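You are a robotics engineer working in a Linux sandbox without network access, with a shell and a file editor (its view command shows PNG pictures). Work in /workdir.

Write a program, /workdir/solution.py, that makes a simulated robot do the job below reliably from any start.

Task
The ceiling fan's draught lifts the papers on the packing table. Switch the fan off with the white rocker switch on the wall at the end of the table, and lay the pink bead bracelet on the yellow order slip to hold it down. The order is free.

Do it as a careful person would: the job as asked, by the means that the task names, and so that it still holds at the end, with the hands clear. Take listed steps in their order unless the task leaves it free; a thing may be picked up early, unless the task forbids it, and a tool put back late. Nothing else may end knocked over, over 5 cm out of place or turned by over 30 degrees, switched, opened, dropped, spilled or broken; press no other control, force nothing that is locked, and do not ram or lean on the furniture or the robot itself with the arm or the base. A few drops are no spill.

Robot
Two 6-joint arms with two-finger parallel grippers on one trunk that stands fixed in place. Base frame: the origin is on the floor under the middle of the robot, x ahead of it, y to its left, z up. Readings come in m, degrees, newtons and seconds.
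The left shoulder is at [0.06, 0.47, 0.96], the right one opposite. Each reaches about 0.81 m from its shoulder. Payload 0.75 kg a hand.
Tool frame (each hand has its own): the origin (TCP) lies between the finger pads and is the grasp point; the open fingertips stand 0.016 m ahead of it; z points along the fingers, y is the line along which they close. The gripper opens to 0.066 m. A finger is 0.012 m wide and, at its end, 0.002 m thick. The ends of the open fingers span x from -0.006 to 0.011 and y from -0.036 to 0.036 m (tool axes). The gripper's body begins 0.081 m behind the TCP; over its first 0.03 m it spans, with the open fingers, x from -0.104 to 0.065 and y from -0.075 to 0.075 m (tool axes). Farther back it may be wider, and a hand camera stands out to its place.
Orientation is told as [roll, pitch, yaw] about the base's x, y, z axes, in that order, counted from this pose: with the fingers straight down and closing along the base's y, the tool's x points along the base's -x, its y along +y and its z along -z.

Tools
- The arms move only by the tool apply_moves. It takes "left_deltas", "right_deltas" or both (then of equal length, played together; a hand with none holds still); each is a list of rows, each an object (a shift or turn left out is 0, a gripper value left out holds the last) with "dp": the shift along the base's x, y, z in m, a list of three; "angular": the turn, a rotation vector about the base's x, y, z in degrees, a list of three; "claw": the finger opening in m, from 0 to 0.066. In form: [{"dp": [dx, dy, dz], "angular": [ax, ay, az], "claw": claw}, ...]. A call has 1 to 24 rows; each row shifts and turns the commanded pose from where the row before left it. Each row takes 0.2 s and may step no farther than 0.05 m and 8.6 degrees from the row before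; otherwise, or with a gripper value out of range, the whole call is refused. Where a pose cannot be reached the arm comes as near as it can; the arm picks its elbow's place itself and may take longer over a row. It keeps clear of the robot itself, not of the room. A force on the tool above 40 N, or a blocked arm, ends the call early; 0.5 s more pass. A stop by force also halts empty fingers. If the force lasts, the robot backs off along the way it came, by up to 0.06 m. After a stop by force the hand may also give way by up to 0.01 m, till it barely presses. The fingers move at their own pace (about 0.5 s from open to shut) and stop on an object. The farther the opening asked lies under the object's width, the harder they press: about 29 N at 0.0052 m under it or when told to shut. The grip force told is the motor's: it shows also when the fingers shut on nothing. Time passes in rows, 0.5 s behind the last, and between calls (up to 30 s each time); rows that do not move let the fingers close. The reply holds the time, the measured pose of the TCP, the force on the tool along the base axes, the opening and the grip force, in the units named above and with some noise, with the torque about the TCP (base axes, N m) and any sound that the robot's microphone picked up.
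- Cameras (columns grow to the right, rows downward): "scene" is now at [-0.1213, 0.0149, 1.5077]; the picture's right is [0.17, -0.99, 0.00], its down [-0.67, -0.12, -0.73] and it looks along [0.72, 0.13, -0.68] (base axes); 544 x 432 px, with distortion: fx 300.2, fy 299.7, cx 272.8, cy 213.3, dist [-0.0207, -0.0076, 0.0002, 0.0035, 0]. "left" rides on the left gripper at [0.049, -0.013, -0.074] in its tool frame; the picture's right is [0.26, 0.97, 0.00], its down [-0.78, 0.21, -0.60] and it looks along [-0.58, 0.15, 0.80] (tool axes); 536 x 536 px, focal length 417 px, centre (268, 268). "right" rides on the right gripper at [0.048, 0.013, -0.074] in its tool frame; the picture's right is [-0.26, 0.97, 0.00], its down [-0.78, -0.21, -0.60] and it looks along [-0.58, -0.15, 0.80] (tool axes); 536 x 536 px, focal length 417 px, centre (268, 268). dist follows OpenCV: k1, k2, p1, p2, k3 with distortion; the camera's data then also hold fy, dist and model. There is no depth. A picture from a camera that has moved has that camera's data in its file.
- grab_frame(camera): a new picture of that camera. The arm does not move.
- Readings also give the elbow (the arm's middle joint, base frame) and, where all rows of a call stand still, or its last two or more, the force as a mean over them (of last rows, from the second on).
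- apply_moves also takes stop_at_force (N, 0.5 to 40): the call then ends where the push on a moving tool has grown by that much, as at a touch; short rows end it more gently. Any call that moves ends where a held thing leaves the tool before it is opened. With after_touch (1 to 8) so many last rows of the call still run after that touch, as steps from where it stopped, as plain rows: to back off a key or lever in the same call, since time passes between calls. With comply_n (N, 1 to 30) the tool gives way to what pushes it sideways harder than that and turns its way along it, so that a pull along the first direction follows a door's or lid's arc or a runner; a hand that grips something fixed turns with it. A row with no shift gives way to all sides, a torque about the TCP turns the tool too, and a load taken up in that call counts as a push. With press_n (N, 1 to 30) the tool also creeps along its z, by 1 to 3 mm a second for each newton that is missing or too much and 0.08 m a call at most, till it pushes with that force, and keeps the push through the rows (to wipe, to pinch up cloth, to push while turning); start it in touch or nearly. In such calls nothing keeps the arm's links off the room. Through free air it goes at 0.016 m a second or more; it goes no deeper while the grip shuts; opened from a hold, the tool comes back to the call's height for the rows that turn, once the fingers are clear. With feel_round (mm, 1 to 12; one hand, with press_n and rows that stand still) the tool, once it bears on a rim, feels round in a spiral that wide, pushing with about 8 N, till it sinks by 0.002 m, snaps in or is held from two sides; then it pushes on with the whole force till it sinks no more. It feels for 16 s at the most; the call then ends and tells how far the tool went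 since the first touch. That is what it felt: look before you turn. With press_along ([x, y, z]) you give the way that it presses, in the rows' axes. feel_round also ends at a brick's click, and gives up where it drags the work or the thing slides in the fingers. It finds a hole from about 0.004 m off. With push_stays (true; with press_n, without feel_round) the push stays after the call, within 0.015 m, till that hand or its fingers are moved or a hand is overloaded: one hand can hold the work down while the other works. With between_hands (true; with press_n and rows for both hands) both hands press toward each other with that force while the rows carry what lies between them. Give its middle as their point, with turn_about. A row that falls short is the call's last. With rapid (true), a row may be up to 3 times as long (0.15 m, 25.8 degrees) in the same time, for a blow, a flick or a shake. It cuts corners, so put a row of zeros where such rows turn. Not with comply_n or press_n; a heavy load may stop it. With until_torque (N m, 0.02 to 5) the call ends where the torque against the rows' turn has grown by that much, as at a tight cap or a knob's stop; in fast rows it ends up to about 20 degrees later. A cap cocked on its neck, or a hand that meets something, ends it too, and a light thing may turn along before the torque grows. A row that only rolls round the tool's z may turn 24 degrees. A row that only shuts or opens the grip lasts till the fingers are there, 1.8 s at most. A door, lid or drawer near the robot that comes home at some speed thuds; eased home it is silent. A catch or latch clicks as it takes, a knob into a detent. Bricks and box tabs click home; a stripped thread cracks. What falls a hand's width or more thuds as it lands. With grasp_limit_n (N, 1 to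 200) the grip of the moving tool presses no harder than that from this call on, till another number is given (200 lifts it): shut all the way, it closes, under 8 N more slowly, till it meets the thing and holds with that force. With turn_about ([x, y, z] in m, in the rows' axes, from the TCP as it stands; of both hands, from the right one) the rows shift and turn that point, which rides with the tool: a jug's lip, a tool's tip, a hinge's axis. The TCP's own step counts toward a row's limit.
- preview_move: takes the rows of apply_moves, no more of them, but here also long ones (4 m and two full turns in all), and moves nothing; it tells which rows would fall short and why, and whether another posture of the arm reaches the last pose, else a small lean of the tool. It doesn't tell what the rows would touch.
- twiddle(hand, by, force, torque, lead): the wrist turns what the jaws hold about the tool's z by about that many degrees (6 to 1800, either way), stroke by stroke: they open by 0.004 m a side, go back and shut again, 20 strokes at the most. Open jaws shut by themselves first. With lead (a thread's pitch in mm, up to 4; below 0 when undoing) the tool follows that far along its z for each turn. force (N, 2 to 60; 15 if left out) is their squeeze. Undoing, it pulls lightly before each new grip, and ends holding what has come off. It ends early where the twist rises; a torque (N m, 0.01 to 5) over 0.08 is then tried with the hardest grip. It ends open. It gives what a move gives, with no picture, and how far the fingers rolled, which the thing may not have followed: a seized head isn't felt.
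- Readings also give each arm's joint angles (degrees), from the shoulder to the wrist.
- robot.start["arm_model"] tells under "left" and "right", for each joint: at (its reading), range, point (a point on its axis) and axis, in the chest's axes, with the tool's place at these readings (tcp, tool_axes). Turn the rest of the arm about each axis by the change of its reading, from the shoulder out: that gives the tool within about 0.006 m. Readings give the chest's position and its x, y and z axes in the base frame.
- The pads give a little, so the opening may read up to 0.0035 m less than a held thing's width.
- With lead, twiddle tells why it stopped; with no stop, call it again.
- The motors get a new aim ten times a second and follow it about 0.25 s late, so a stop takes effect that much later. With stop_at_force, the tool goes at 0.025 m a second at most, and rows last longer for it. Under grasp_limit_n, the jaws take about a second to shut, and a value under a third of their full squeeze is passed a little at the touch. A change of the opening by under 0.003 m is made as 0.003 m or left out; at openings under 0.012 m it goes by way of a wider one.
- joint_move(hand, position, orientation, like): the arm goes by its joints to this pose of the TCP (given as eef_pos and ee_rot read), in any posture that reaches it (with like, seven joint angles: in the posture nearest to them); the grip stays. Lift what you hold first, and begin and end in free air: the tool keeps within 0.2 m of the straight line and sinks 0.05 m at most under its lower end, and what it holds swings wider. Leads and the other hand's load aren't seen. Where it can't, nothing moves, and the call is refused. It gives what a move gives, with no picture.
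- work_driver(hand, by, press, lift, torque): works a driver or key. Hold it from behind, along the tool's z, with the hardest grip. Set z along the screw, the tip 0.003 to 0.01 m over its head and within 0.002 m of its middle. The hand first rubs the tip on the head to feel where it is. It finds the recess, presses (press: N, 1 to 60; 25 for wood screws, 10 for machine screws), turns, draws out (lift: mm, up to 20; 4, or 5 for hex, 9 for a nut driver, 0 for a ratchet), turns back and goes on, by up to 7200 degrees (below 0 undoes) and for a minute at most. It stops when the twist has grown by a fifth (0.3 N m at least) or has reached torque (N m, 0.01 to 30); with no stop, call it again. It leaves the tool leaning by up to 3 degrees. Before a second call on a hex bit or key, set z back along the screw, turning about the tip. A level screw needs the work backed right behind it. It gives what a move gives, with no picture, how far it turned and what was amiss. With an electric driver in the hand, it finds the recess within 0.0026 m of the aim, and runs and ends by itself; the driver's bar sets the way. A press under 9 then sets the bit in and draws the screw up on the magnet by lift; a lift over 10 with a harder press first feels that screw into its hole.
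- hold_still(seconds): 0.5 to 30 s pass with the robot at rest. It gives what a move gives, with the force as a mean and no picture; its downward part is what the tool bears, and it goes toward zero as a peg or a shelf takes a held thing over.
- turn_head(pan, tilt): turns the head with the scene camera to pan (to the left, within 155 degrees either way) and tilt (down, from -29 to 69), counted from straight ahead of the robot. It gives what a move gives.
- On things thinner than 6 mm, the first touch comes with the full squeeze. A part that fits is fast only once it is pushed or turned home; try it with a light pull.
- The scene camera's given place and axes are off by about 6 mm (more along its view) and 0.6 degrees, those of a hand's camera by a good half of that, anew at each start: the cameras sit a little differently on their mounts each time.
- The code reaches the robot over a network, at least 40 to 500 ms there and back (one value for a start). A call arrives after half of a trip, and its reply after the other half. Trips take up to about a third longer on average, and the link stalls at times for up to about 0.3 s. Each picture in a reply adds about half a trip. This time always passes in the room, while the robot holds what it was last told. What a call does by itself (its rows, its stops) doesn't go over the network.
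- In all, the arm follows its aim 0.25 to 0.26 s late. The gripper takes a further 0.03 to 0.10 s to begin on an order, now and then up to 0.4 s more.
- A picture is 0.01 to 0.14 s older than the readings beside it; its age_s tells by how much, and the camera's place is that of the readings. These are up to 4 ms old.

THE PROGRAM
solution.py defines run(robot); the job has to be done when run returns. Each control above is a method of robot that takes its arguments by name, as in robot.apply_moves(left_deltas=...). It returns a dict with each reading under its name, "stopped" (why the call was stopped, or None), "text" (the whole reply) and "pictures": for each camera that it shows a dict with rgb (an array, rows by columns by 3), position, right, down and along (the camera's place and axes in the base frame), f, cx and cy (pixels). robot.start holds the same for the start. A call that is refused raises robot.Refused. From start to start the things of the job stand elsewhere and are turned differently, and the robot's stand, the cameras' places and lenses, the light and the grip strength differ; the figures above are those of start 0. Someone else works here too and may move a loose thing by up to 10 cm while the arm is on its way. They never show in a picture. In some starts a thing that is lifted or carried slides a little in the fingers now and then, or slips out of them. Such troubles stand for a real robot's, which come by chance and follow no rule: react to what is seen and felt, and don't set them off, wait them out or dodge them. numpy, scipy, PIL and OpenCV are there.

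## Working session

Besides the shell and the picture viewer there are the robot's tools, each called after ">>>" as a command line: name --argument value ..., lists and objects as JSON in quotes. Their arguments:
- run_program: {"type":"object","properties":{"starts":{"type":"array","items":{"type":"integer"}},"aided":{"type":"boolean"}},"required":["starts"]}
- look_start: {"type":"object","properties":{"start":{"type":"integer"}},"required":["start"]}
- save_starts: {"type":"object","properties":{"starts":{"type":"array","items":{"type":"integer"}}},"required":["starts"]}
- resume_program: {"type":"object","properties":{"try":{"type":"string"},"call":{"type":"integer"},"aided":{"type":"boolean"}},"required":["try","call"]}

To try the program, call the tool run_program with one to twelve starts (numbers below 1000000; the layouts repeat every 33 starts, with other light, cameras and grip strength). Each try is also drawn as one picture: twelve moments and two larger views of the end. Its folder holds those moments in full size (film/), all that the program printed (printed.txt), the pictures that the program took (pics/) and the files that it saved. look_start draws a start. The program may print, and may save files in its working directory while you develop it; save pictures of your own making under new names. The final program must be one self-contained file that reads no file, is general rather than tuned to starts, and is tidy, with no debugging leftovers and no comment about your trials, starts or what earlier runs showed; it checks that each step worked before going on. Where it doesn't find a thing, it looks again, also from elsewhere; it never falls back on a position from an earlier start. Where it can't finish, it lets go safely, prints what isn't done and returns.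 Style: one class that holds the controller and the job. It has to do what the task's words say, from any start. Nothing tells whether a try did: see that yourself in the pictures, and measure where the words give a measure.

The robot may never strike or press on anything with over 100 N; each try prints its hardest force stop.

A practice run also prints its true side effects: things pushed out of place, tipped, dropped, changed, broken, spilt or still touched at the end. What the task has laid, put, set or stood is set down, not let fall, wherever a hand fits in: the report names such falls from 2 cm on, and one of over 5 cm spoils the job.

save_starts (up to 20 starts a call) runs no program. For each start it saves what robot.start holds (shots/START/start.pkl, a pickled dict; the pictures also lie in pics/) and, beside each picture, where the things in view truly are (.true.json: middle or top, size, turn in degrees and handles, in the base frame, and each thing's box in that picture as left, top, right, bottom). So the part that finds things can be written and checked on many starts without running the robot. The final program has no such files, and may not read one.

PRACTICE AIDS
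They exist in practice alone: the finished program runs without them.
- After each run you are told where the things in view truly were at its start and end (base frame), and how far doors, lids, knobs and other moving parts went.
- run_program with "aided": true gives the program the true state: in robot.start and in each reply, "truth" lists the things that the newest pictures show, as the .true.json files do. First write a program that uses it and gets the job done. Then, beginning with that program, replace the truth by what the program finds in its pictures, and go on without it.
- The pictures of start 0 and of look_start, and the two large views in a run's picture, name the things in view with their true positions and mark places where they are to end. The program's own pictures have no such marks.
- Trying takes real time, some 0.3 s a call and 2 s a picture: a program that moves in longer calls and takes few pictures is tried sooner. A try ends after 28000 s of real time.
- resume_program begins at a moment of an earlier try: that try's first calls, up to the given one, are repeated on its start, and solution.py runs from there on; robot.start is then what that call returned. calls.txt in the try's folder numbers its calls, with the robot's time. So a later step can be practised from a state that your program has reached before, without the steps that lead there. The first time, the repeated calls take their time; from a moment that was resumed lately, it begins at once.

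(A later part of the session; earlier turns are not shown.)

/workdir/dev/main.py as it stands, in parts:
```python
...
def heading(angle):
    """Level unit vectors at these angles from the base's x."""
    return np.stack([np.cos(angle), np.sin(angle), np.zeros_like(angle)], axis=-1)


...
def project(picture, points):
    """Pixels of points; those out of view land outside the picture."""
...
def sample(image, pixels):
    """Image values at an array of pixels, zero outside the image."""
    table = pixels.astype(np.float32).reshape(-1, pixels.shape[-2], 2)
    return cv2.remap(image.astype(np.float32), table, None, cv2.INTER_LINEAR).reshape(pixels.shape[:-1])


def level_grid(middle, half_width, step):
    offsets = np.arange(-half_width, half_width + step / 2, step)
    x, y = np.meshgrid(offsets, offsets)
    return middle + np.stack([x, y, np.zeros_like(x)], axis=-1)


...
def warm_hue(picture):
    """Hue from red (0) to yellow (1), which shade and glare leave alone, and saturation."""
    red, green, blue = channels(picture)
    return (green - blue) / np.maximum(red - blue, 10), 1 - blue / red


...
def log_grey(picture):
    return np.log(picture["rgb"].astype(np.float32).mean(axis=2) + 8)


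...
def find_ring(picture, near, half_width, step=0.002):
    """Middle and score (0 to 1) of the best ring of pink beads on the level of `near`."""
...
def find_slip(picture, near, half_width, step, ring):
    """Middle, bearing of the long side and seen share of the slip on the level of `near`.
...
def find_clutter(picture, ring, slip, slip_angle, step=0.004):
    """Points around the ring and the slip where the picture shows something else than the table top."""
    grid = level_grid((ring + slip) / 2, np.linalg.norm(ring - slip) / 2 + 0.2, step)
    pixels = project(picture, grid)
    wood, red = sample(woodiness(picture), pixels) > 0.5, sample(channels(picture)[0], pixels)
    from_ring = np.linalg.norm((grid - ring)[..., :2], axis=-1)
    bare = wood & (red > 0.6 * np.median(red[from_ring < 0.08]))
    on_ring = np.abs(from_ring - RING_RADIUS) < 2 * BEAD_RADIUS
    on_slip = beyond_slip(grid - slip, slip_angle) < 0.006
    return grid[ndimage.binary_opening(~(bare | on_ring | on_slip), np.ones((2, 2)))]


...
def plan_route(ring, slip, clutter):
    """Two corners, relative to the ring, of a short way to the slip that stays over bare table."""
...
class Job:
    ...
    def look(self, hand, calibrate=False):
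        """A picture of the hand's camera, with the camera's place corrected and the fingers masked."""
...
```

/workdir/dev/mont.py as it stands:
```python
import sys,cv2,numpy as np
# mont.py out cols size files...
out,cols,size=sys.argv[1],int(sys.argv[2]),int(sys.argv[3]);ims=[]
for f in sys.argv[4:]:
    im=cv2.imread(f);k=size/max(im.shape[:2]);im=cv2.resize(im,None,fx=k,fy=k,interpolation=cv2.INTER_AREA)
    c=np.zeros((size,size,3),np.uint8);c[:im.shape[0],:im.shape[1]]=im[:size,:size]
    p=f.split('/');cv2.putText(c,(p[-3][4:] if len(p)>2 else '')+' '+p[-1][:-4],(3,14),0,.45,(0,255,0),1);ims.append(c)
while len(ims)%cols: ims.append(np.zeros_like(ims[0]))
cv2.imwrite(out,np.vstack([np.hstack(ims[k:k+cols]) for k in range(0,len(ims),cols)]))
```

```bash
cd /workdir; for s in 8 9 10 11 12 13 14 15 16 17 18 19; do echo == $s; grep -B2 PICK_UP runs/010_start$s/trace.txt | grep -v '^--' | cut -c1-120; done; for s in 13 19 16; do echo == $s; sed -n '/PICK_UP/,$p' runs/010_start$s/trace.txt | tail -n +5 | cut -c1-125 | head -n -3; done
```

```text
== 8
   r 46.6 [403.7 -75.4 751.8] err [-0.2 -0.4  1.8] F9 g 0.0338 0.0 ([0.39, -0.051, 0.756], 0, -136.0)
   r 48.7 [403.9 -73.8 751.5] err [0.1 1.2 1.5] F5 g 0.0111 31.4 ([0.384, -0.052, 0.756], 0, -121.0)
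PICK_UP [389.4 -47.6 756. ]
== 9
FIND_RING ([ 487.1 -186.2  754.2] 0.242)
FIT_RING ([ 488.3 -190.7  738.3] up[-17.9   5.6]yaw74 0.256)
PICK_UP None
   r 54.5 [ 482.9 -217.2  750.8] err [-1.7 -0.   2.2] F18 g 0.0336 0.0 ([0.486, -0.186, 0.756], 0, 162.0)
   r 56.3 [ 483.  -215.   750.8] err [-1.6  2.2  2.2] F13 g 0.0153 31.8 ([0.483, -0.181, 0.756], 0, 166.0)
PICK_UP [ 484.8 -186.1  754. ]
== 10
   r 45.2 [ 482.7 -129.7  749.6] err [-1.5 -0.1  2.4] F22 g 0.0338 0.0 ([0.479, -0.095, 0.756], 0, 52.0)
   r 47.1 [ 484.6 -128.   749.7] err [0.4 1.6 2.6] F11 g 0.0148 33.0 ([0.478, -0.092, 0.756], 0, 53.0)
PICK_UP [480.  -98.9 752.6]
== 11
FIND_RING ([ 349.1 -105.9  752.1] 0.642)
FIT_RING ([ 351.5 -105.8  754. ] up[2.1 0.7]yaw85 0.619)
PICK_UP None
   r 67.7 [ 361.9 -137.1  749.6] err [ 0.2 -0.   4. ] F19 g 0.0347 1.9 ([0.354, -0.103, 0.756], 0, -94.0)
   r 69.7 [ 365.8 -138.6  749.8] err [ 4.1 -1.6  4.2] F18 g 0.0109 32.7 ([0.35, -0.105, 0.757], 1, -78.0)
PICK_UP [ 355.6 -106.6  751.6]
== 12
FIND_RING ([ 429.8 -146.   753.8] 0.579)
FIT_RING ([ 429.4 -146.7  752.4] up[3.5 2.4]yaw10 0.619)
PICK_UP None
   r 57.5 [ 441.7 -173.8  749.9] err [-0.8 -1.5  2.5] F15 g 0.0342 0.6 ([0.43, -0.142, 0.756], 0, 96.0)
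   r 59.2 [ 444.5 -175.5  749.8] err [ 1.9 -3.3  2.5] F12 g 0.0109 33.3 ([0.425, -0.147, 0.757], 1, 113.0)
PICK_UP [ 428.6 -144.5  752.8]
== 13
   r 44.9 [510.3  -8.8 752.7] err [-1.3 -2.3  2.5] F28 g 0.0339 0.1 ([0.494, 0.012, 0.756], 0, -8.0)
   r 46.7 [511.   -7.8 753. ] err [-0.6 -1.4  2.8] F17 g 0.0109 32.7 ([0.487, 0.007, 0.757], 1, 9.0)
PICK_UP [492.1  17.6 755.2]
== 14
   r 58.2 [ 474.8 -170.5  751.3] err [-1.3  1.8  4.5] F27 g 0.035 2.4 ([0.471, -0.146, 0.756], 0, 109.0)
   r 60.1 [ 477.2 -173.5  750.9] err [ 1.1 -1.1  4. ] F19 g 0.0152 23.8 ([0.473, -0.145, 0.756], 0, 109.0)
PICK_UP [ 471.9 -141.6  752.1]
== 15
FIND_RING ([ 387.7 -128.7  753. ] 0.230)
FIT_RING ([ 382.1 -130.2  741.2] up[ 6.1 -3.7]yaw57 0.262)
PICK_UP None
   r 60.1 [ 396.8 -160.4  751.3] err [-0.4 -0.3  2.4] F11 g 0.0338 0.1 ([0.393, -0.133, 0.756], 0, -123.0)
   r 61.9 [ 397.2 -159.7  751. ] err [0.  0.4 2.1] F10 g 0.0136 33.5 ([0.395, -0.129, 0.756], 1, -128.0)
PICK_UP [ 390.  -130.   754.9]
   r 84.2 [ 432.4 -204.   752. ] err [-0.2 -0.6  2.1] F12 g 0.0338 0.0 ([0.421, -0.178, 0.756], 0, -141.0)
   r 86.1 [ 431.1 -201.4  751.6] err [-1.5  2.   1.7] F8 g 0.011 33.0 ([0.412, -0.177, 0.756], 0, -124.0)
PICK_UP [ 419.  -175.5  755.8]
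== 16
   r 46.3 [480.1  23.6 753. ] err [-0.7 -0.6  3.1] F23 g 0.0345 1.4 ([0.472, 0.045, 0.756], 0, 37.0)
   r 48.2 [483.1  24.4 752.9] err [2.3 0.3 3. ] F16 g 0.011 33.1 ([0.468, 0.042, 0.757], 2, 53.0)
PICK_UP [467.7  52.3 754.6]
== 17
   r 43.9 [411.7 -96.6 750.6] err [ 0.5 -0.7  2.5] F11 g 0.0336 0.1 ([0.396, -0.072, 0.756], 0, -135.0)
   r 45.8 [409.4 -93.1 750.6] err [-1.7  2.7  2.6] F8 g 0.011 24.0 ([0.387, -0.073, 0.756], 0, -118.0)
PICK_UP [396.5 -68.6 754. ]
== 18
   r 48.2 [ 439.2 -136.6  750.5] err [-0.4 -3.3  1.9] F11 g 0.0336 0.0 ([0.44, -0.105, 0.756], 0, 46.0)
   r 50.2 [ 440.6 -134.   750.3] err [ 1.  -0.7  1.8] F8 g 0.0126 32.7 ([0.443, -0.103, 0.756], 1, 39.0)
PICK_UP [ 438.2 -102.3  754.5]
== 19
   r 49.0 [ 476.7 -152.6  751.1] err [-0.4  0.9  5.9] F27 g 0.0348 1.9 ([0.472, -0.12, 0.756], 0, 170.0)
   r 51.0 [ 479.  -152.   750.7] err [1.9 1.5 5.5] F18 g 0.0144 22.9 ([0.474, -0.117, 0.756], 1, 169.0)
PICK_UP [ 470.5 -123.2  750.6]
== 13
   r 54.6 [ 624.1 -231.5  770.5] err [-0.1  0.8 -7.5] F21 g 0.0109 33.0 ([0.616, -0.205, 0.774], 0, -29.0)
   pic 11 right
FIND_RING ([ 616.4 -199.7  772.7] 0.444)
FIT_RING ([ 617.1 -197.2  765.7] up[ -4.2 -12.4]yaw61 0.327)
FIND_SLIP ([ 620.6 -196.5  749.2] 2.339 0.532)
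CARRY None
   r 56.2 [ 623.8 -235.5  758.1] err [-0.4 -3.3 -4.9] F5 g 0.0109 32.9 ([0.617, -0.209, 0.761], 1, -30.0)
   r 57.1 [ 623.7 -236.1  754.5] err [-0.5 -3.8 -4.5] F5 g 0.0109 32.4 ([0.616, -0.209, 0.757], 1, -30.0)
   r 58.1 [ 624.5 -235.2  753.9] err [ 0.3 -3.  -1. ] F9 g 0.0109 33.1 ([0.617, -0.209, 0.757], 1, -30.0)
   r 59.1 [ 625.3 -235.4  753.7] err [ 1.1 -3.2  2.7] F12 g 0.0109 33.4 ([0.618, -0.209, 0.757], 1, -30.0)
   r 60.1 [ 626.  -235.2  753.3] err [ 1.8 -3.   6.3] F23 g 0.0109 33.3 ([0.619, -0.209, 0.757], 0, -30.0)
   r 61.1 [ 623.3 -235.1  753.6] err [-0.9 -2.8  0.3] F9 g 0.0109 32.7 ([0.616, -0.208, 0.757], 1, -30.0)
SET_DOWN None
   r 62.7 [ 623.6 -235.5  753.9] err [-0.6 -3.2  0.6] F16 g 0.0339 0.0 ([0.616, -0.208, 0.757], 0, -30.0)
   r 65.6 [ 625.9 -233.6  885.2] err [ 1.7 -1.4 -4.8] F9 g 0.0339 0.1 ([0.616, -0.208, 0.757], 0, -30.0)
   r 68.2 [ 560.8 -468.3  954.5] err [0.8 1.5 4.5] F19 g 0.0659 0.1 ([0.616, -0.208, 0.757], 0, -30.0)
   pic 12 scene
FIND_RING ([ 642. -218.  756.] 0.658)
FIND_SLIP ([ 640. -208.  750.] 2.374 0.825)
== 19
   r 58.8 [ 652.7 -278.2  772.3] err [-1.  -1.8 -3.4] F26 g 0.0128 22.4 ([0.659, -0.247, 0.779], 4, 147.0)
   pic 11 right
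FIND_RING ([ 656.7 -246.1  771.8] 0.558)
FIT_RING ([ 657.5 -245.6  771.4] up[-2.3 -2.1]yaw62 0.387)
FIND_SLIP ([ 651.6 -240.4  744.6] 2.443 0.551)
   r 60.7 [ 646.6 -273.8  771. ] err [-0.7 -0.8 -4.7] F27 g 0.0128 22.7 ([0.652, -0.242, 0.778], 4, 148.0)
   pic 12 right
FIND_RING ([ 653.1 -241.3  770.2] 0.523)
FIT_RING ([ 651.3 -241.5  771.6] up[-0.2 -0.9]yaw63 0.363)
FIND_SLIP ([ 651.6 -240.4  744.6] 2.443 0.638)
CARRY None
   r 62.8 [ 643.8 -273.4  755.5] err [-3.5 -0.4 -5.1] F11 g 0.0128 22.9 ([0.649, -0.242, 0.763], 4, 148.0)
   r 63.9 [ 643.7 -273.1  752.3] err [-3.5 -0.1 -4.4] F8 g 0.0128 23.2 ([0.649, -0.242, 0.759], 4, 148.0)
   r 65.1 [ 644.  -272.9  751.7] err [-3.3  0.2 -1. ] F17 g 0.0128 22.8 ([0.65, -0.241, 0.759], 4, 148.0)
   r 66.3 [ 645.4 -272.2  751.7] err [-1.9  0.8  3. ] F20 g 0.0128 22.9 ([0.651, -0.241, 0.759], 4, 148.0)
   r 67.5 [ 646.5 -272.1  751.2] err [-0.8  0.9  6.5] F23 g 0.0128 23.4 ([0.652, -0.241, 0.759], 3, 148.0)
   r 68.8 [ 644.6 -273.3  751.1] err [-2.7 -0.3 -0.2] F22 g 0.0128 22.5 ([0.65, -0.242, 0.758], 3, 148.0)
SET_DOWN None
   r 70.5 [ 643.8 -273.7  750.7] err [-3.4 -0.7 -0.5] F16 g 0.0338 0.0 ([0.65, -0.242, 0.757], 0, 148.0)
   r 73.6 [ 650.1 -273.3  892.5] err [ 2.8 -0.3  2.5] F9 g 0.0338 0.2 ([0.65, -0.242, 0.757], 0, 148.0)
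   r 76.2 [ 561.7 -469.4  959.1] err [1.8 0.5 9.1] F19 g 0.066 0.0 ([0.65, -0.242, 0.757], 0, 148.0)
   pic 13 scene
FIND_RING ([ 646. -248.  756.] 0.750)
FIND_SLIP ([ 652. -241.  750.] 2.339 0.732)
== 16
   r 57.1 [ 586.2 -194.9  767.1] err [ -3.2  -3.6 -10.8] F22 g 0.011 32.7 ([0.578, -0.172, 0.77], 1, 34.0)
   pic 11 right
FIND_RING ([ 576.2 -165.5  768.3] 0.524)
FIT_RING ([ 575.6 -163.3  769.2] up[1.3 0.1]yaw35 0.262)
FIND_SLIP ([ 583.4 -158.   748.6] 2.374 0.532)
   r 58.8 [ 594.  -191.1  774.8] err [-0.2 -1.8 -3. ] F22 g 0.0107 33.0 ([0.585, -0.169, 0.778], 1, 34.0)
   pic 12 right
FIND_RING ([ 583.3 -161.7  777.2] 0.475)
FIT_RING ([ 583.2 -159.2  777. ] up[ 1.  -0.7]yaw35 0.286)
FIND_SLIP ([ 583.4 -158.   748.6] 2.374 0.525)
CARRY None
   r 60.8 [ 597.3 -192.   764.6] err [ 3.1 -2.6  1.7] F19 g 0.0107 33.1 ([0.589, -0.17, 0.767], 1, 33.0)
   r 61.9 [ 597.4 -191.9  760.2] err [ 3.2 -2.6  1.3] F19 g 0.0107 32.5 ([0.589, -0.17, 0.763], 1, 33.0)
   r 63.0 [ 597.7 -191.8  757.8] err [ 3.6 -2.4  2.9] F17 g 0.0107 32.5 ([0.59, -0.17, 0.76], 1, 33.0)
   r 64.2 [ 598.  -191.7  755.2] err [ 3.9 -2.3  4.3] F17 g 0.0107 32.9 ([0.59, -0.17, 0.757], 1, 33.0)
   r 65.3 [ 599.8 -190.8  754.9] err [ 5.7 -1.4  8. ] F22 g 0.0107 32.7 ([0.592, -0.169, 0.758], 2, 33.0)
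   r 66.5 [ 595.2 -191.3  754.7] err [ 1.1 -1.9 -0.2] F21 g 0.0107 32.7 ([0.587, -0.169, 0.757], 1, 33.0)
SET_DOWN None
   r 68.3 [ 594.3 -190.6  754.6] err [ 0.1 -1.2 -0.3] F22 g 0.0339 0.0 ([0.587, -0.169, 0.757], 0, 33.0)
   r 71.2 [ 593.2 -190.4  883.6] err [-1.  -1.1 -6.4] F10 g 0.0339 0.0 ([0.587, -0.169, 0.757], 0, 33.0)
   r 74.2 [ 559.7 -470.3  956.8] err [-0.3 -0.4  6.8] F16 g 0.0658 0.1 ([0.587, -0.169, 0.757], 0, 33.0)
   pic 13 scene
FIND_RING ([ 588. -178.  756.] 0.678)
FIND_SLIP ([ 580. -178.  750.] 2.339 0.813)
```

```bash
cd /workdir; sed -n '/PLAN_GRIP/,$p' runs/010_start15/trace.txt | grep -v "FIND_RING\|pic" | cut -c1-150 | head -52
```

```text
PLAN_GRIP (3.473 0.209 1)
   r 33.4 [ 437.1 -139.6  935. ] err [-36.1 -70.4  39. ] F20 g 0.066 0.0 ([0.446, -0.06, 0.756], 0, -123.0)
   r 35.3 [469.1 -70.7 891.1] err [-4.  -1.6 -4.9] F21 g 0.066 0.0 ([0.446, -0.06, 0.756], 0, -123.0)
   r 36.5 [472.3 -70.5 836.4] err [-0.9 -1.4  0.4] F7 g 0.066 0.2 ([0.446, -0.06, 0.756], 0, -123.0)
FIT_RING ([441.7 -52.7 753. ] up[ 2.1 -3.7]yaw58 0.940)
PLAN_GRIP (3.364 0.209 1)
PLAN_ROUTE ([ -35.6 -115.8   -0. ] [  21.2 -187.    -0. ])
   r 38.4 [449.7 -81.9 818.9] err [0.  0.8 0.8] F25 g 0.034 0.1 ([0.405, -0.117, 0.756], 0, -123.0)
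   r 39.9 [448.  -83.6 782.1] err [-1.6 -0.8 -1. ] F9 g 0.034 0.0 ([0.393, -0.133, 0.756], 0, -123.0)
FIT_RING ([ 382.1 -130.2  741.2] up[ 6.1 -3.7]yaw57 0.262)
PICK_UP None
   r 41.6 [447.8 -84.  780.5] err [-1.8 -1.3 -2.5] F7 g 0.034 0.0 ([0.393, -0.133, 0.756], 0, -123.0)
   r 44.1 [447.9 -85.5 891.3] err [-1.7 -2.8  1.3] F9 g 0.034 0.1 ([0.393, -0.133, 0.756], 0, -123.0)
   r 47.8 [ 558.6 -471.1  948.3] err [-1.5 -1.2 -1.7] F21 g 0.066 0.2 ([0.393, -0.133, 0.756], 0, -123.0)
FIND_SLIP ([ 592. -244.  750.] 2.374 0.943)
PLAN_GRIP (3.447 0.209 1)
   r 51.9 [ 416.1 -143.4  896.8] err [-3.   0.3  0.8] F18 g 0.066 0.0 ([0.393, -0.133, 0.756], 0, -123.0)
   r 53.3 [ 418.7 -142.4  837.3] err [-0.4  1.4  1.3] F8 g 0.066 0.1 ([0.393, -0.133, 0.756], 0, -123.0)
FIT_RING ([ 389.1 -125.7  753.5] up[ 1.9 -3.8]yaw57 0.964)
PLAN_GRIP (3.342 0.209 1)
PLAN_ROUTE ([ 30.7 -84.2  -0. ] [ 109.1 -125.8   -0. ])
   r 55.3 [ 399.9 -155.9  822.6] err [3.6 0.  4.1] F19 g 0.034 0.1 ([0.393, -0.133, 0.756], 0, -123.0)
   r 56.7 [ 396.5 -155.7  784.1] err [0.3 0.2 0.6] F7 g 0.034 0.1 ([0.393, -0.133, 0.756], 0, -123.0)
FIT_RING ([ 389.6 -129.   754.5] up[ 1.4 -4.3]yaw56 0.583)
   r 58.3 [ 394.3 -158.3  763.4] err [-2.4  0.8 -2.1] F5 g 0.034 0.1 ([0.393, -0.133, 0.756], 0, -123.0)
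FIT_RING ([ 390.  -130.   754.9] up[ 1.4 -5.1]yaw56 0.435)
   r 60.1 [ 396.8 -160.4  751.3] err [-0.4 -0.3  2.4] F11 g 0.0338 0.1 ([0.393, -0.133, 0.756], 0, -123.0)
   r 61.9 [ 397.2 -159.7  751. ] err [0.  0.4 2.1] F10 g 0.0136 33.5 ([0.395, -0.129, 0.756], 1, -128.0)
PICK_UP [ 390.  -130.   754.9]
   r 63.4 [ 396.3 -160.4  776.2] err [-0.9 -0.7  0.2] F10 g 0.0136 33.0 ([0.395, -0.13, 0.781], 0, -128.0)
   r 65.8 [ 426.6 -239.6  779.4] err [0.4 4.7 3.4] F8 g 0.0 25.5 ([0.421, -0.178, 0.756], 0, -141.0) !!stopped in row 5 (right hand): the held thing l
CARRY None
   r 67.2 [ 428.7 -238.6  780. ] err [2.2 1.  0.6] F3 g 0.034 0.0 ([0.421, -0.178, 0.756], 0, -141.0)
   r 69.7 [ 430.9 -237.7  895.9] err [4.3 1.9 5.9] F11 g 0.034 0.0 ([0.421, -0.178, 0.756], 0, -141.0)
   r 72.5 [ 562.1 -468.5  954. ] err [2.  1.4 4. ] F21 g 0.066 0.1 ([0.421, -0.178, 0.756], 0, -141.0)
FIND_SLIP ([ 592. -244.  750.] 2.374 0.944)
PLAN_GRIP (3.334 0.209 1)
   r 76.3 [ 448.6 -190.7  896.4] err [ 0.1 -0.4  0.4] F17 g 0.066 0.0 ([0.421, -0.178, 0.756], 0, -141.0)
   r 77.6 [ 451.1 -191.1  837.9] err [ 2.6 -0.8  1.9] F7 g 0.066 0.0 ([0.421, -0.178, 0.756], 0, -141.0)
FIT_RING ([ 417.4 -170.1  753.3] up[ 1.7 -3.6]yaw39 0.958)
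PLAN_GRIP (3.561 0.209 1)
PLAN_ROUTE ([ 36.2 -55.6  -0. ] [102.6 -79.6  -0. ])
   r 79.4 [ 431.7 -198.9  818.2] err [ 0.7 -0.9 -0.1] F19 g 0.034 0.0 ([0.421, -0.178, 0.756], 0, -141.0)
   r 80.9 [ 431.7 -199.5  785.5] err [ 0.7 -1.5  2.2] F8 g 0.034 0.1 ([0.421, -0.178, 0.756], 0, -141.0)
FIT_RING ([ 418.9 -174.1  755.4] up[ 2. -4.]yaw38 0.613)
   r 82.4 [ 431.  -201.6  767.2] err [-1.4  0.4  0.7] F8 g 0.034 0.0 ([0.421, -0.178, 0.756], 0, -141.0)
FIT_RING ([ 419.  -175.5  755.8] up[ 2.7 -3.9]yaw39 0.518)
   r 84.2 [ 432.4 -204.   752. ] err [-0.2 -0.6  2.1] F12 g 0.0338 0.0 ([0.421, -0.178, 0.756], 0, -141.0)
   r 86.1 [ 431.1 -201.4  751.6] err [-1.5  2.   1.7] F8 g 0.011 33.0 ([0.412, -0.177, 0.756], 0, -124.0)
PICK_UP [ 419.  -175.5  755.8]
   r 87.6 [ 431.8 -199.9  776.9] err [0.7 1.5 0.3] F11 g 0.0108 33.0 ([0.413, -0.176, 0.781], 1, -124.0)
   r 89.4 [ 457.7 -259.   778.1] err [-0.1  0.6  1.5] F18 g 0.0108 32.9 ([0.449, -0.229, 0.782], 2, -144.0)
```

```bash
cd /workdir; python3 dev/t9.py 010 | awk '{k=$1 ($4>30); if(k!=p||$4>30)print; p=k}'
```

```text
010_start10 10 gap 33.8 close-yaw 223 silver-yaw -2 close-silver 46 radial 29.6 tang -1.9 z 10.5 lean 18
010_start10 11 gap 14.8 close-yaw 223 silver-yaw -1 close-silver 44 radial 35.0 tang 0.4 z 3.9 lean 18
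010_start11 13 gap 34.0 close-yaw 14 silver-yaw -2 close-silver 15 radial 32.0 tang -0.2 z 10.8 lean 12
010_start11 14 gap 10.9 close-yaw 357 silver-yaw -3 close-silver -0 radial 34.6 tang 9.0 z 3.6 lean 12
010_start12 13 gap 34.0 close-yaw 198 silver-yaw 3 close-silver 15 radial 32.0 tang 0.1 z 11.6 lean 18
010_start12 14 gap 10.9 close-yaw 183 silver-yaw 3 close-silver -0 radial 32.8 tang 6.3 z 0.9 lean 18
010_start13 10 gap 33.9 close-yaw 314 silver-yaw -1 close-silver 45 radial 32.9 tang 1.8 z 13.9 lean 24
010_start13 11 gap 10.9 close-yaw 298 silver-yaw 0 close-silver 28 radial 34.3 tang 7.8 z 4.9 lean 24
010_start14 10 gap 33.8 close-yaw 166 silver-yaw 1 close-silver -15 radial 30.0 tang 0.3 z 10.7 lean 21
010_start14 11 gap 14.8 close-yaw 165 silver-yaw 1 close-silver -16 radial 34.1 tang 1.2 z 0.1 lean 21
010_start15 13 gap 34.0 close-yaw 44 silver-yaw -1 close-silver 46 radial 28.6 tang -1.4 z 8.5 lean 12
010_start15 17 gap 34.0 close-yaw 75 silver-yaw -0 close-silver -15 radial 28.7 tang 0.4 z 11.3 lean 12
010_start15 18 gap 10.8 close-yaw 59 silver-yaw 0 close-silver 59 radial 35.0 tang 8.4 z 2.4 lean 12
010_start16 10 gap 33.9 close-yaw 255 silver-yaw 0 close-silver -16 radial 31.3 tang 1.8 z 11.3 lean 27
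010_start16 11 gap 11.0 close-yaw 240 silver-yaw 1 close-silver 59 radial 32.1 tang 8.6 z -2.1 lean 26
010_start17 10 gap 34.1 close-yaw 71 silver-yaw -3 close-silver -16 radial 32.8 tang 0.4 z 11.0 lean 12
010_start17 11 gap 11.0 close-yaw 56 silver-yaw -4 close-silver 60 radial 35.0 tang 8.5 z 6.8 lean 12
010_start18 10 gap 33.9 close-yaw 225 silver-yaw -1 close-silver 45 radial 32.0 tang 1.1 z 12.3 lean 12
010_start18 11 gap 11.2 close-yaw 237 silver-yaw -1 close-silver 58 radial 33.1 tang -3.7 z -2.4 lean 12
010_start19 10 gap 34.0 close-yaw 110 silver-yaw 5 close-silver 15 radial 31.6 tang -1.0 z 10.0 lean 18
010_start19 11 gap 12.8 close-yaw 116 silver-yaw 5 close-silver 22 radial 32.9 tang -1.0 z 0.8 lean 18
010_start8 10 gap 34.1 close-yaw 72 silver-yaw -3 close-silver -15 radial 28.3 tang 0.2 z 11.4 lean 12
010_start8 11 gap 10.9 close-yaw 57 silver-yaw -2 close-silver 59 radial 36.2 tang 8.4 z 5.6 lean 12
010_start9 13 gap 33.9 close-yaw 105 silver-yaw -0 close-silver 15 radial 31.5 tang 0.2 z 10.3 lean 18
010_start9 14 gap 15.3 close-yaw 102 silver-yaw 0 close-silver 12 radial 34.0 tang 1.6 z -2.8 lean 18
```

```bash
cd /workdir; cat > dev/t11.py <<'E'
import sys,os,pickle,json,time,glob; sys.path.insert(0,'dev')
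from main import *
ims=[]
for n in sys.argv[1:]:
    L=pickle.load(open(f'runs/{n}/log.pkl','rb'))
    c,p,r,T,cs=[x for x in L if x[0]=='scene' and x[1]['along'][2]<-.65][0]
    p=dict(p,close=False);p['seen']=np.ones(p['rgb'].shape[:2],np.float32)
    c,sc=find_ring(p,np.array([.55,-.1,.756]),.42);sl,a,sh=find_slip(p,np.array([.55,-.1,.75]),.45,.003,c)
    cl=find_clutter(p,c,sl,a);rt=plan_route(c,sl,cl)
    mid=sl+[-.08,.08,0];g=level_grid(mid,.28,.0015);px=project(p,g).astype(np.float32)
    im=cv2.remap(p['rgb'],px,None,cv2.INTER_CUBIC)
    P=lambda x:((np.array(x)[...,:2]-mid[:2]+.28)/.0015).astype(np.int32)
    for q in P(cl):
        if 0<=min(q) and max(q)<len(im): im[q[1],q[0]]=[0,0,255]
    cv2.polylines(im,[P([c,*(c+rt),sl])],False,(0,255,0))
    e=sl+.15*heading(np.radians(225));cv2.polylines(im,[P([e+.3*heading(np.radians(135)),e+.25*heading(np.radians(135))])],False,(0,255,255))
    ims.append(im[::-1])
cv2.imwrite('dev/m.png',np.vstack([np.hstack(ims[:4]),np.hstack(ims[4:])])[:,:,::-1])
E
python3 dev/t11.py 009_start0 009_start1 009_start2 009_start6 010_start13 010_start15 010_start16 010_start17
```

```text
(no output)
```

View /workdir/dev/m.png

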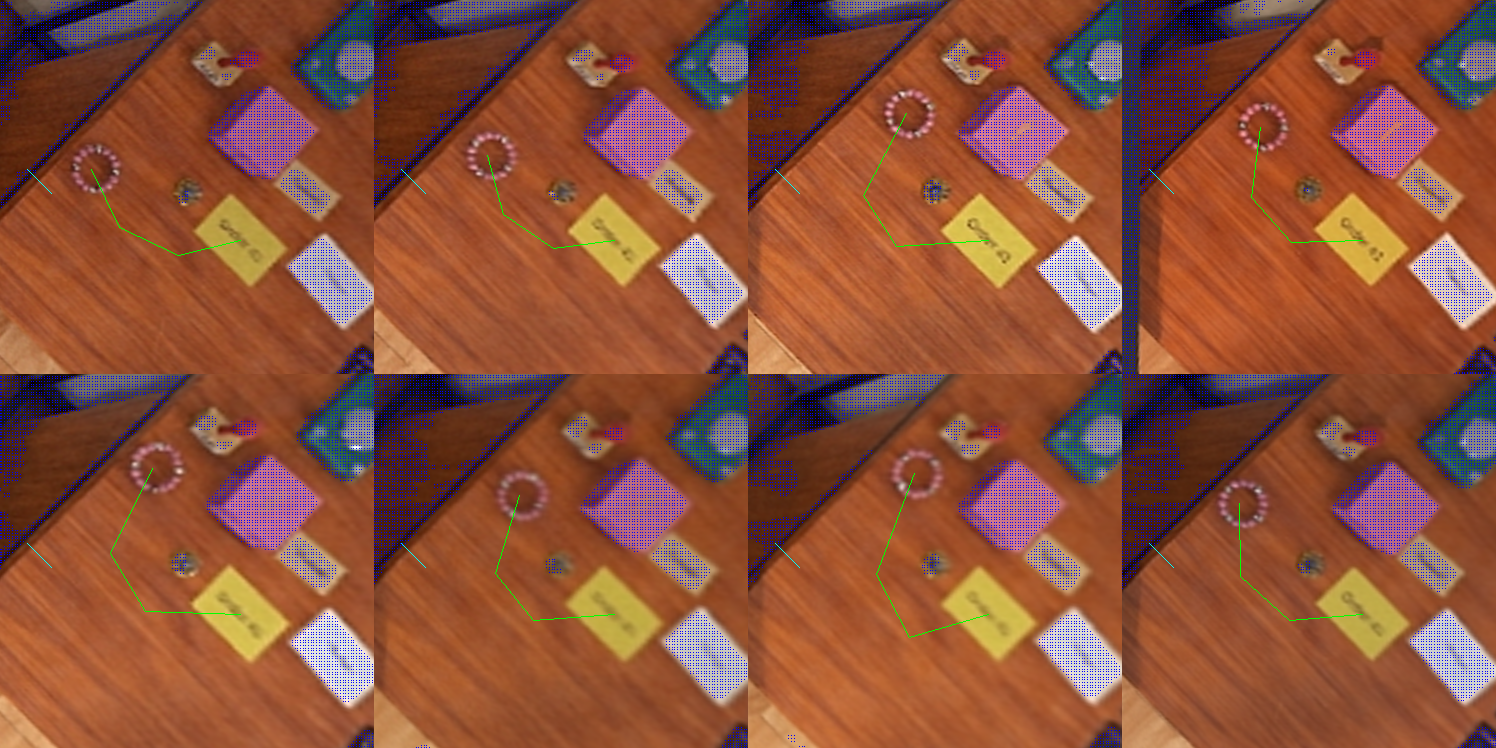

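```bash
cd /workdir; cat > dev/stats.py <<'E'
import sys,glob,re,collections,numpy as np
S=collections.defaultdict(list)
for f in sorted(sum([glob.glob(f'runs/{a}*/trace.txt') for a in sys.argv[1:]],[])):
    cam=None;n=collections.Counter();held=False;press=0;g=0
    for l in open(f):
        w=l.split()
        if w[0]=='pic': cam=w[2];n[cam]+=1;continue
        if w[0]=='r': g=float(l.split(' g ')[1].split()[0]);held=g<.03
        if w[0]=='l' and n['left']==3 and press>=0:
            press+=1
            if 'click' in l: S['press steps'].append((press,f));press=-1
        if w[0]=='PICK_UP' and 'None' not in l: S['gap'].append((g*1000,f))
        if w[0] in('FIND_SWITCH','FIT_SWITCH','FIND_RING','FIT_RING','FIND_SLIP','DIMMING'):
            k=w[0]+' '+cam+(str(n[cam]) if cam=='left' else '')+(' held' if held and cam=='right' else '')
            S[k].append((float(w[-1].rstrip(')')),f))
        if w[0]=='FIND_FAN': S['fan found'].append((float('slice' in l),f))
for k,v in S.items():
    v.sort();print(k,len(v),'med %.2f'%v[len(v)//2][0],'max %.2f'%v[-1][0],v[-1][1][5:-10],'low',[(round(a,2),b[5:-10]) for a,b in v[:3]])
E
python3 dev/stats.py 010; python3 dev/stats.py 009 | grep -i "switch\|fan\|press"
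python3 - <<'E'
s=open('/workdir/dev/main.py').read()
old=s[s.index('    wood, red = sample(woodiness'):s.index('    on_ring = np.abs(from_ring')]
new='''    from_ring = np.linalg.norm((grid - ring)[..., :2], axis=-1)
    looks = [sample(image, pixels) for image in (*warm_hue(picture), log_grey(picture))]
    hue, saturation, brightness = (look - np.median(look[from_ring < 0.08]) for look in looks)
    bare = (np.abs(hue) < 0.09) & (saturation > -0.13) & (brightness > -0.5)
'''
s=s.replace(old,new)
open('/workdir/dev/main.py','w').write(s)
E
python3 dev/t11.py 009_start0 009_start1 009_start2 009_start6 010_start13 010_start15 010_start16 010_start17
```

```text
FIND_SWITCH scene 12 med 0.58 max 0.68 010_start9 low [(0.48, '010_start13'), (0.51, '010_start10'), (0.53, '010_start14')]
fan found 12 med 1.00 max 1.00 010_start9 low [(1.0, '010_start10'), (1.0, '010_start11'), (1.0, '010_start12')]
FIND_SWITCH left1 12 med 0.66 max 0.72 010_start8 low [(0.47, '010_start18'), (0.48, '010_start14'), (0.61, '010_start13')]
FIT_SWITCH left1 12 med 1.00 max 1.00 010_start9 low [(0.99, '010_start14'), (0.99, '010_start18'), (1.0, '010_start10')]
FIT_SWITCH left2 12 med 0.47 max 0.56 010_start17 low [(0.22, '010_start14'), (0.36, '010_start18'), (0.46, '010_start11')]
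FIT_SWITCH left3 12 med 0.38 max 0.45 010_start17 low [(0.2, '010_start14'), (0.26, '010_start18'), (0.37, '010_start16')]
press steps 12 med 4.00 max 12.00 010_start14 low [(1, '010_start8'), (3, '010_start15'), (3, '010_start16')]
DIMMING scene 12 med 0.50 max 0.60 010_start11 low [(0.41, '010_start14'), (0.42, '010_start15'), (0.43, '010_start16')]
FIND_RING scene 29 med 0.94 max 0.99 010_start11 low [(0.66, '010_start13'), (0.68, '010_start16'), (0.68, '010_start14')]
FIND_SLIP scene 29 med 0.89 max 0.94 010_start15 low [(0.67, '010_start9'), (0.67, '010_start11'), (0.68, '010_start12')]
FIND_RING right 47 med 0.65 max 0.87 010_start17 low [(0.23, '010_start15'), (0.24, '010_start9'), (0.58, '010_start9')]
FIT_RING right 47 med 0.66 max 1.00 010_start19 low [(0.26, '010_start9'), (0.26, '010_start15'), (0.43, '010_start15')]
gap 13 med 11.10 max 15.30 010_start9 low [(10.9, '010_start11'), (10.9, '010_start12'), (10.9, '010_start13')]
FIND_RING right held 22 med 0.45 max 0.56 010_start19 low [(0.36, '010_start8'), (0.36, '010_start9'), (0.37, '010_start15')]
FIT_RING right held 22 med 0.34 max 0.41 010_start14 low [(0.26, '010_start16'), (0.27, '010_start11'), (0.27, '010_start15')]
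FIND_SLIP right held 22 med 0.56 max 0.67 010_start18 low [(0.47, '010_start14'), (0.5, '010_start15'), (0.52, '010_start15')]
FIND_SWITCH scene 8 med 0.63 max 0.79 009_start6 low [(0.53, '009_start2'), (0.57, '009_start1'), (0.59, '009_start0')]
fan found 8 med 1.00 max 1.00 009_start7 low [(1.0, '009_start0'), (1.0, '009_start1'), (1.0, '009_start2')]
FIND_SWITCH left1 8 med 0.65 max 0.68 009_start0 low [(0.59, '009_start3'), (0.6, '009_start7'), (0.62, '009_start2')]
FIT_SWITCH left1 8 med 1.00 max 1.00 009_start7 low [(0.99, '009_start1'), (0.99, '009_start5'), (1.0, '009_start0')]
FIT_SWITCH left2 8 med 0.48 max 0.54 009_start5 low [(0.45, '009_start6'), (0.46, '009_start3'), (0.47, '009_start0')]
FIT_SWITCH left3 8 med 0.40 max 0.46 009_start4 low [(0.37, '009_start3'), (0.37, '009_start7'), (0.39, '009_start6')]
press steps 8 med 4.00 max 5.00 009_start6 low [(3, '009_start1'), (3, '009_start2'), (3, '009_start4')]
```

View /workdir/dev/m.png

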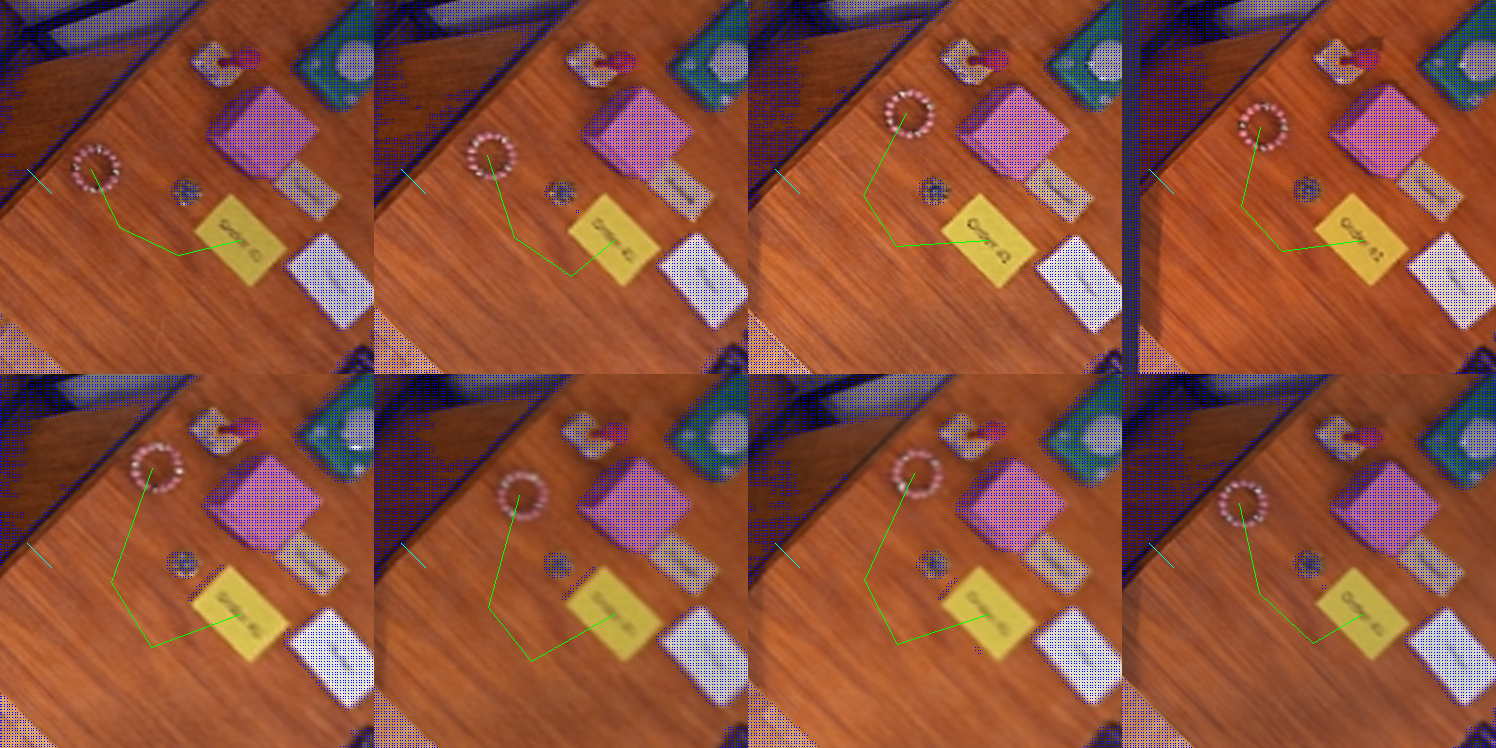

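```bash
cd /workdir; for s in 14 18 8; do echo == $s; sed '/DIMMING/,$d' runs/010_start$s/trace.txt | grep -v pic | cut -c1-120; done; python3 dev/mont.py dev/m.png 3 420 $(ls runs/010_start14/pics/*left.png | tail -3) $(ls runs/010_start18/pics/*left.png | tail -3)
```

```text
== 14
FIND_SWITCH ([ 720.5  353.1 1204.9] 0.526)
FIND_FAN (slice(190, 221, None) slice(298, 346, None))
   l 10.6 [ 601.6  288.8 1130. ] err [-2.1 -0.4 -5.8] F14 g 0.0661 0.0 -0.0
FIND_SWITCH ([ 694.   301.8 1218.8] 0.484)
FIT_SWITCH ([ 693.2  300.3 1221.5] up[-1.9 -6.1]yaw-47 0.991)
   l 13.4 [ 658.9  263.4 1220.6] err [ 1.4 -1.8 -0.9] F21 g 0.0 18.7 -0.0
FIT_SWITCH ([ 709.9  309.5 1225.4] up[-2.  -6.8]yaw-47 0.223)
   l 15.2 [ 680.3  287.7 1221.1] err [-0.   0.  -0.4] F22 g 0.0 19.2 -0.0
FIT_SWITCH ([ 709.8  310.7 1221.2] up[-2.2 -6.8]yaw-47 0.205)
   l 17.3 [ 691.9  299.5 1221.8] err [0.2 0.6 0.3] F23 g 0.0 19.3 -0.0
   l 18.5 [ 693.4  300.5 1222. ] err [0.2 0.2 0.5] F24 g 0.0 19.4 -0.0
   l 19.7 [ 695.3  301.8 1221.2] err [ 0.7  0.1 -0.3] F23 g 0.0 18.9 -0.0
   l 20.9 [ 696.9  303.4 1221.3] err [ 0.9  0.3 -0.2] F23 g 0.0 18.7 -0.0
   l 22.1 [ 698.7  305.1 1221.9] err [1.3 0.6 0.4] F24 g 0.0 19.2 -0.0
   l 23.3 [ 700.4  306.6 1221. ] err [ 1.5  0.7 -0.5] F23 g 0.0 18.7 -0.0
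   l 24.4 [ 701.4  308.2 1221.2] err [ 1.1  0.9 -0.3] F20 g 0.0 18.5 -0.0
   l 25.6 [ 702.4  308.8 1221.6] err [0.7 0.1 0.1] F20 g 0.0 19.5 -0.0
   l 26.8 [ 703.   310.3 1221.6] err [-0.1  0.3  0.1] F18 g 0.0 18.8 -0.0
   l 28.0 [ 704.5  310.8 1221. ] err [-0.1 -0.6 -0.5] F24 g 0.0 19.6 -0.0
   l 29.2 [ 705.2  310.4 1221.4] err [-0.8 -2.5 -0.1] F26 g 0.0 18.5 0.0002
   l 30.4 [ 706.2  311.3 1221.3] err [-1.3 -3.  -0.3] F27 g 0.0 18.5 0.0013 !!heard: click
   l 32.3 [ 657.6  266.5 1216.9] err [ 0.1  1.3 -4.6] F24 g 0.0 18.8 -0.0
== 18
FIND_SWITCH ([ 644.4  358.  1191.2] 0.624)
FIND_FAN (slice(190, 222, None) slice(308, 359, None))
   l 10.9 [ 543.   269.4 1119.9] err [-1.2  0.4 -3.9] F16 g 0.0661 0.0 -0.0
FIND_SWITCH ([ 633.7  373.4 1160.5] 0.466)
FIT_SWITCH ([ 632.3  370.1 1158.7] up[8.9 1.6]yaw-45 0.991)
   l 13.6 [ 596.6  335.8 1160.7] err [-0.7  1.3  1.9] F8 g 0.0 25.8 -0.0
FIT_SWITCH ([ 628.   368.6 1158.3] up[8.3 2.2]yaw-45 0.357)
   l 15.4 [ 615.3  356.4 1157. ] err [-0.   0.6 -1.3] F17 g 0.0 26.1 -0.0
FIT_SWITCH ([ 627.9  369.8 1161.1] up[7.5 2.3]yaw-45 0.259)
   l 17.5 [ 626.4  367.1 1159.8] err [-0.1 -1.2 -1.2] F18 g 0.0 26.0 -0.0
   l 18.7 [ 627.3  367.8 1159.9] err [-0.7 -2.  -1.1] F16 g 0.0 25.6 0.0002
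   l 19.9 [ 628.3  368.5 1159.9] err [-1.1 -2.7 -1.2] F20 g 0.0 26.0 0.0013 !!heard: click
   l 21.7 [ 589.4  335.4 1162.2] err [-3.5  1.2  1.1] F19 g 0.0 25.8 -0.0
== 8
FIND_SWITCH ([ 640.5  411.8 1203.1] 0.534)
FIND_FAN (slice(187, 220, None) slice(305, 358, None))
   l 10.7 [ 535.   325.2 1134.4] err [-2.8  0.6 -2.8] F14 g 0.066 0.0 -0.0
FIND_SWITCH ([ 633.6  446.7 1207.9] 0.725)
FIT_SWITCH ([ 632.5  444.  1207.2] up[ 1.5 -0.1]yaw-42 1.000)
   l 13.8 [ 597.7  409.1 1204.7] err [ 0.9  0.2 -2.5] F17 g 0.0 24.5 -0.0
FIT_SWITCH ([ 636.2  441.7 1205.3] up[ 0.9 -0.3]yaw-41 0.509)
   l 15.8 [ 623.8  429.5 1205.5] err [0.4 0.4 0.2] F16 g 0.0 24.2 -0.0
FIT_SWITCH ([ 637.8  441.  1205.3] up[ 1.1 -0.2]yaw-41 0.384)
   l 17.9 [ 633.8  432.4 1206.3] err [-2.6 -7.2  1. ] F35 g 0.0 24.4 0.0025 !!heard: click
   l 19.7 [ 600.   406.3 1205.3] err [-2.2  0.3  0. ] F18 g 0.0 24.7 -0.0
```

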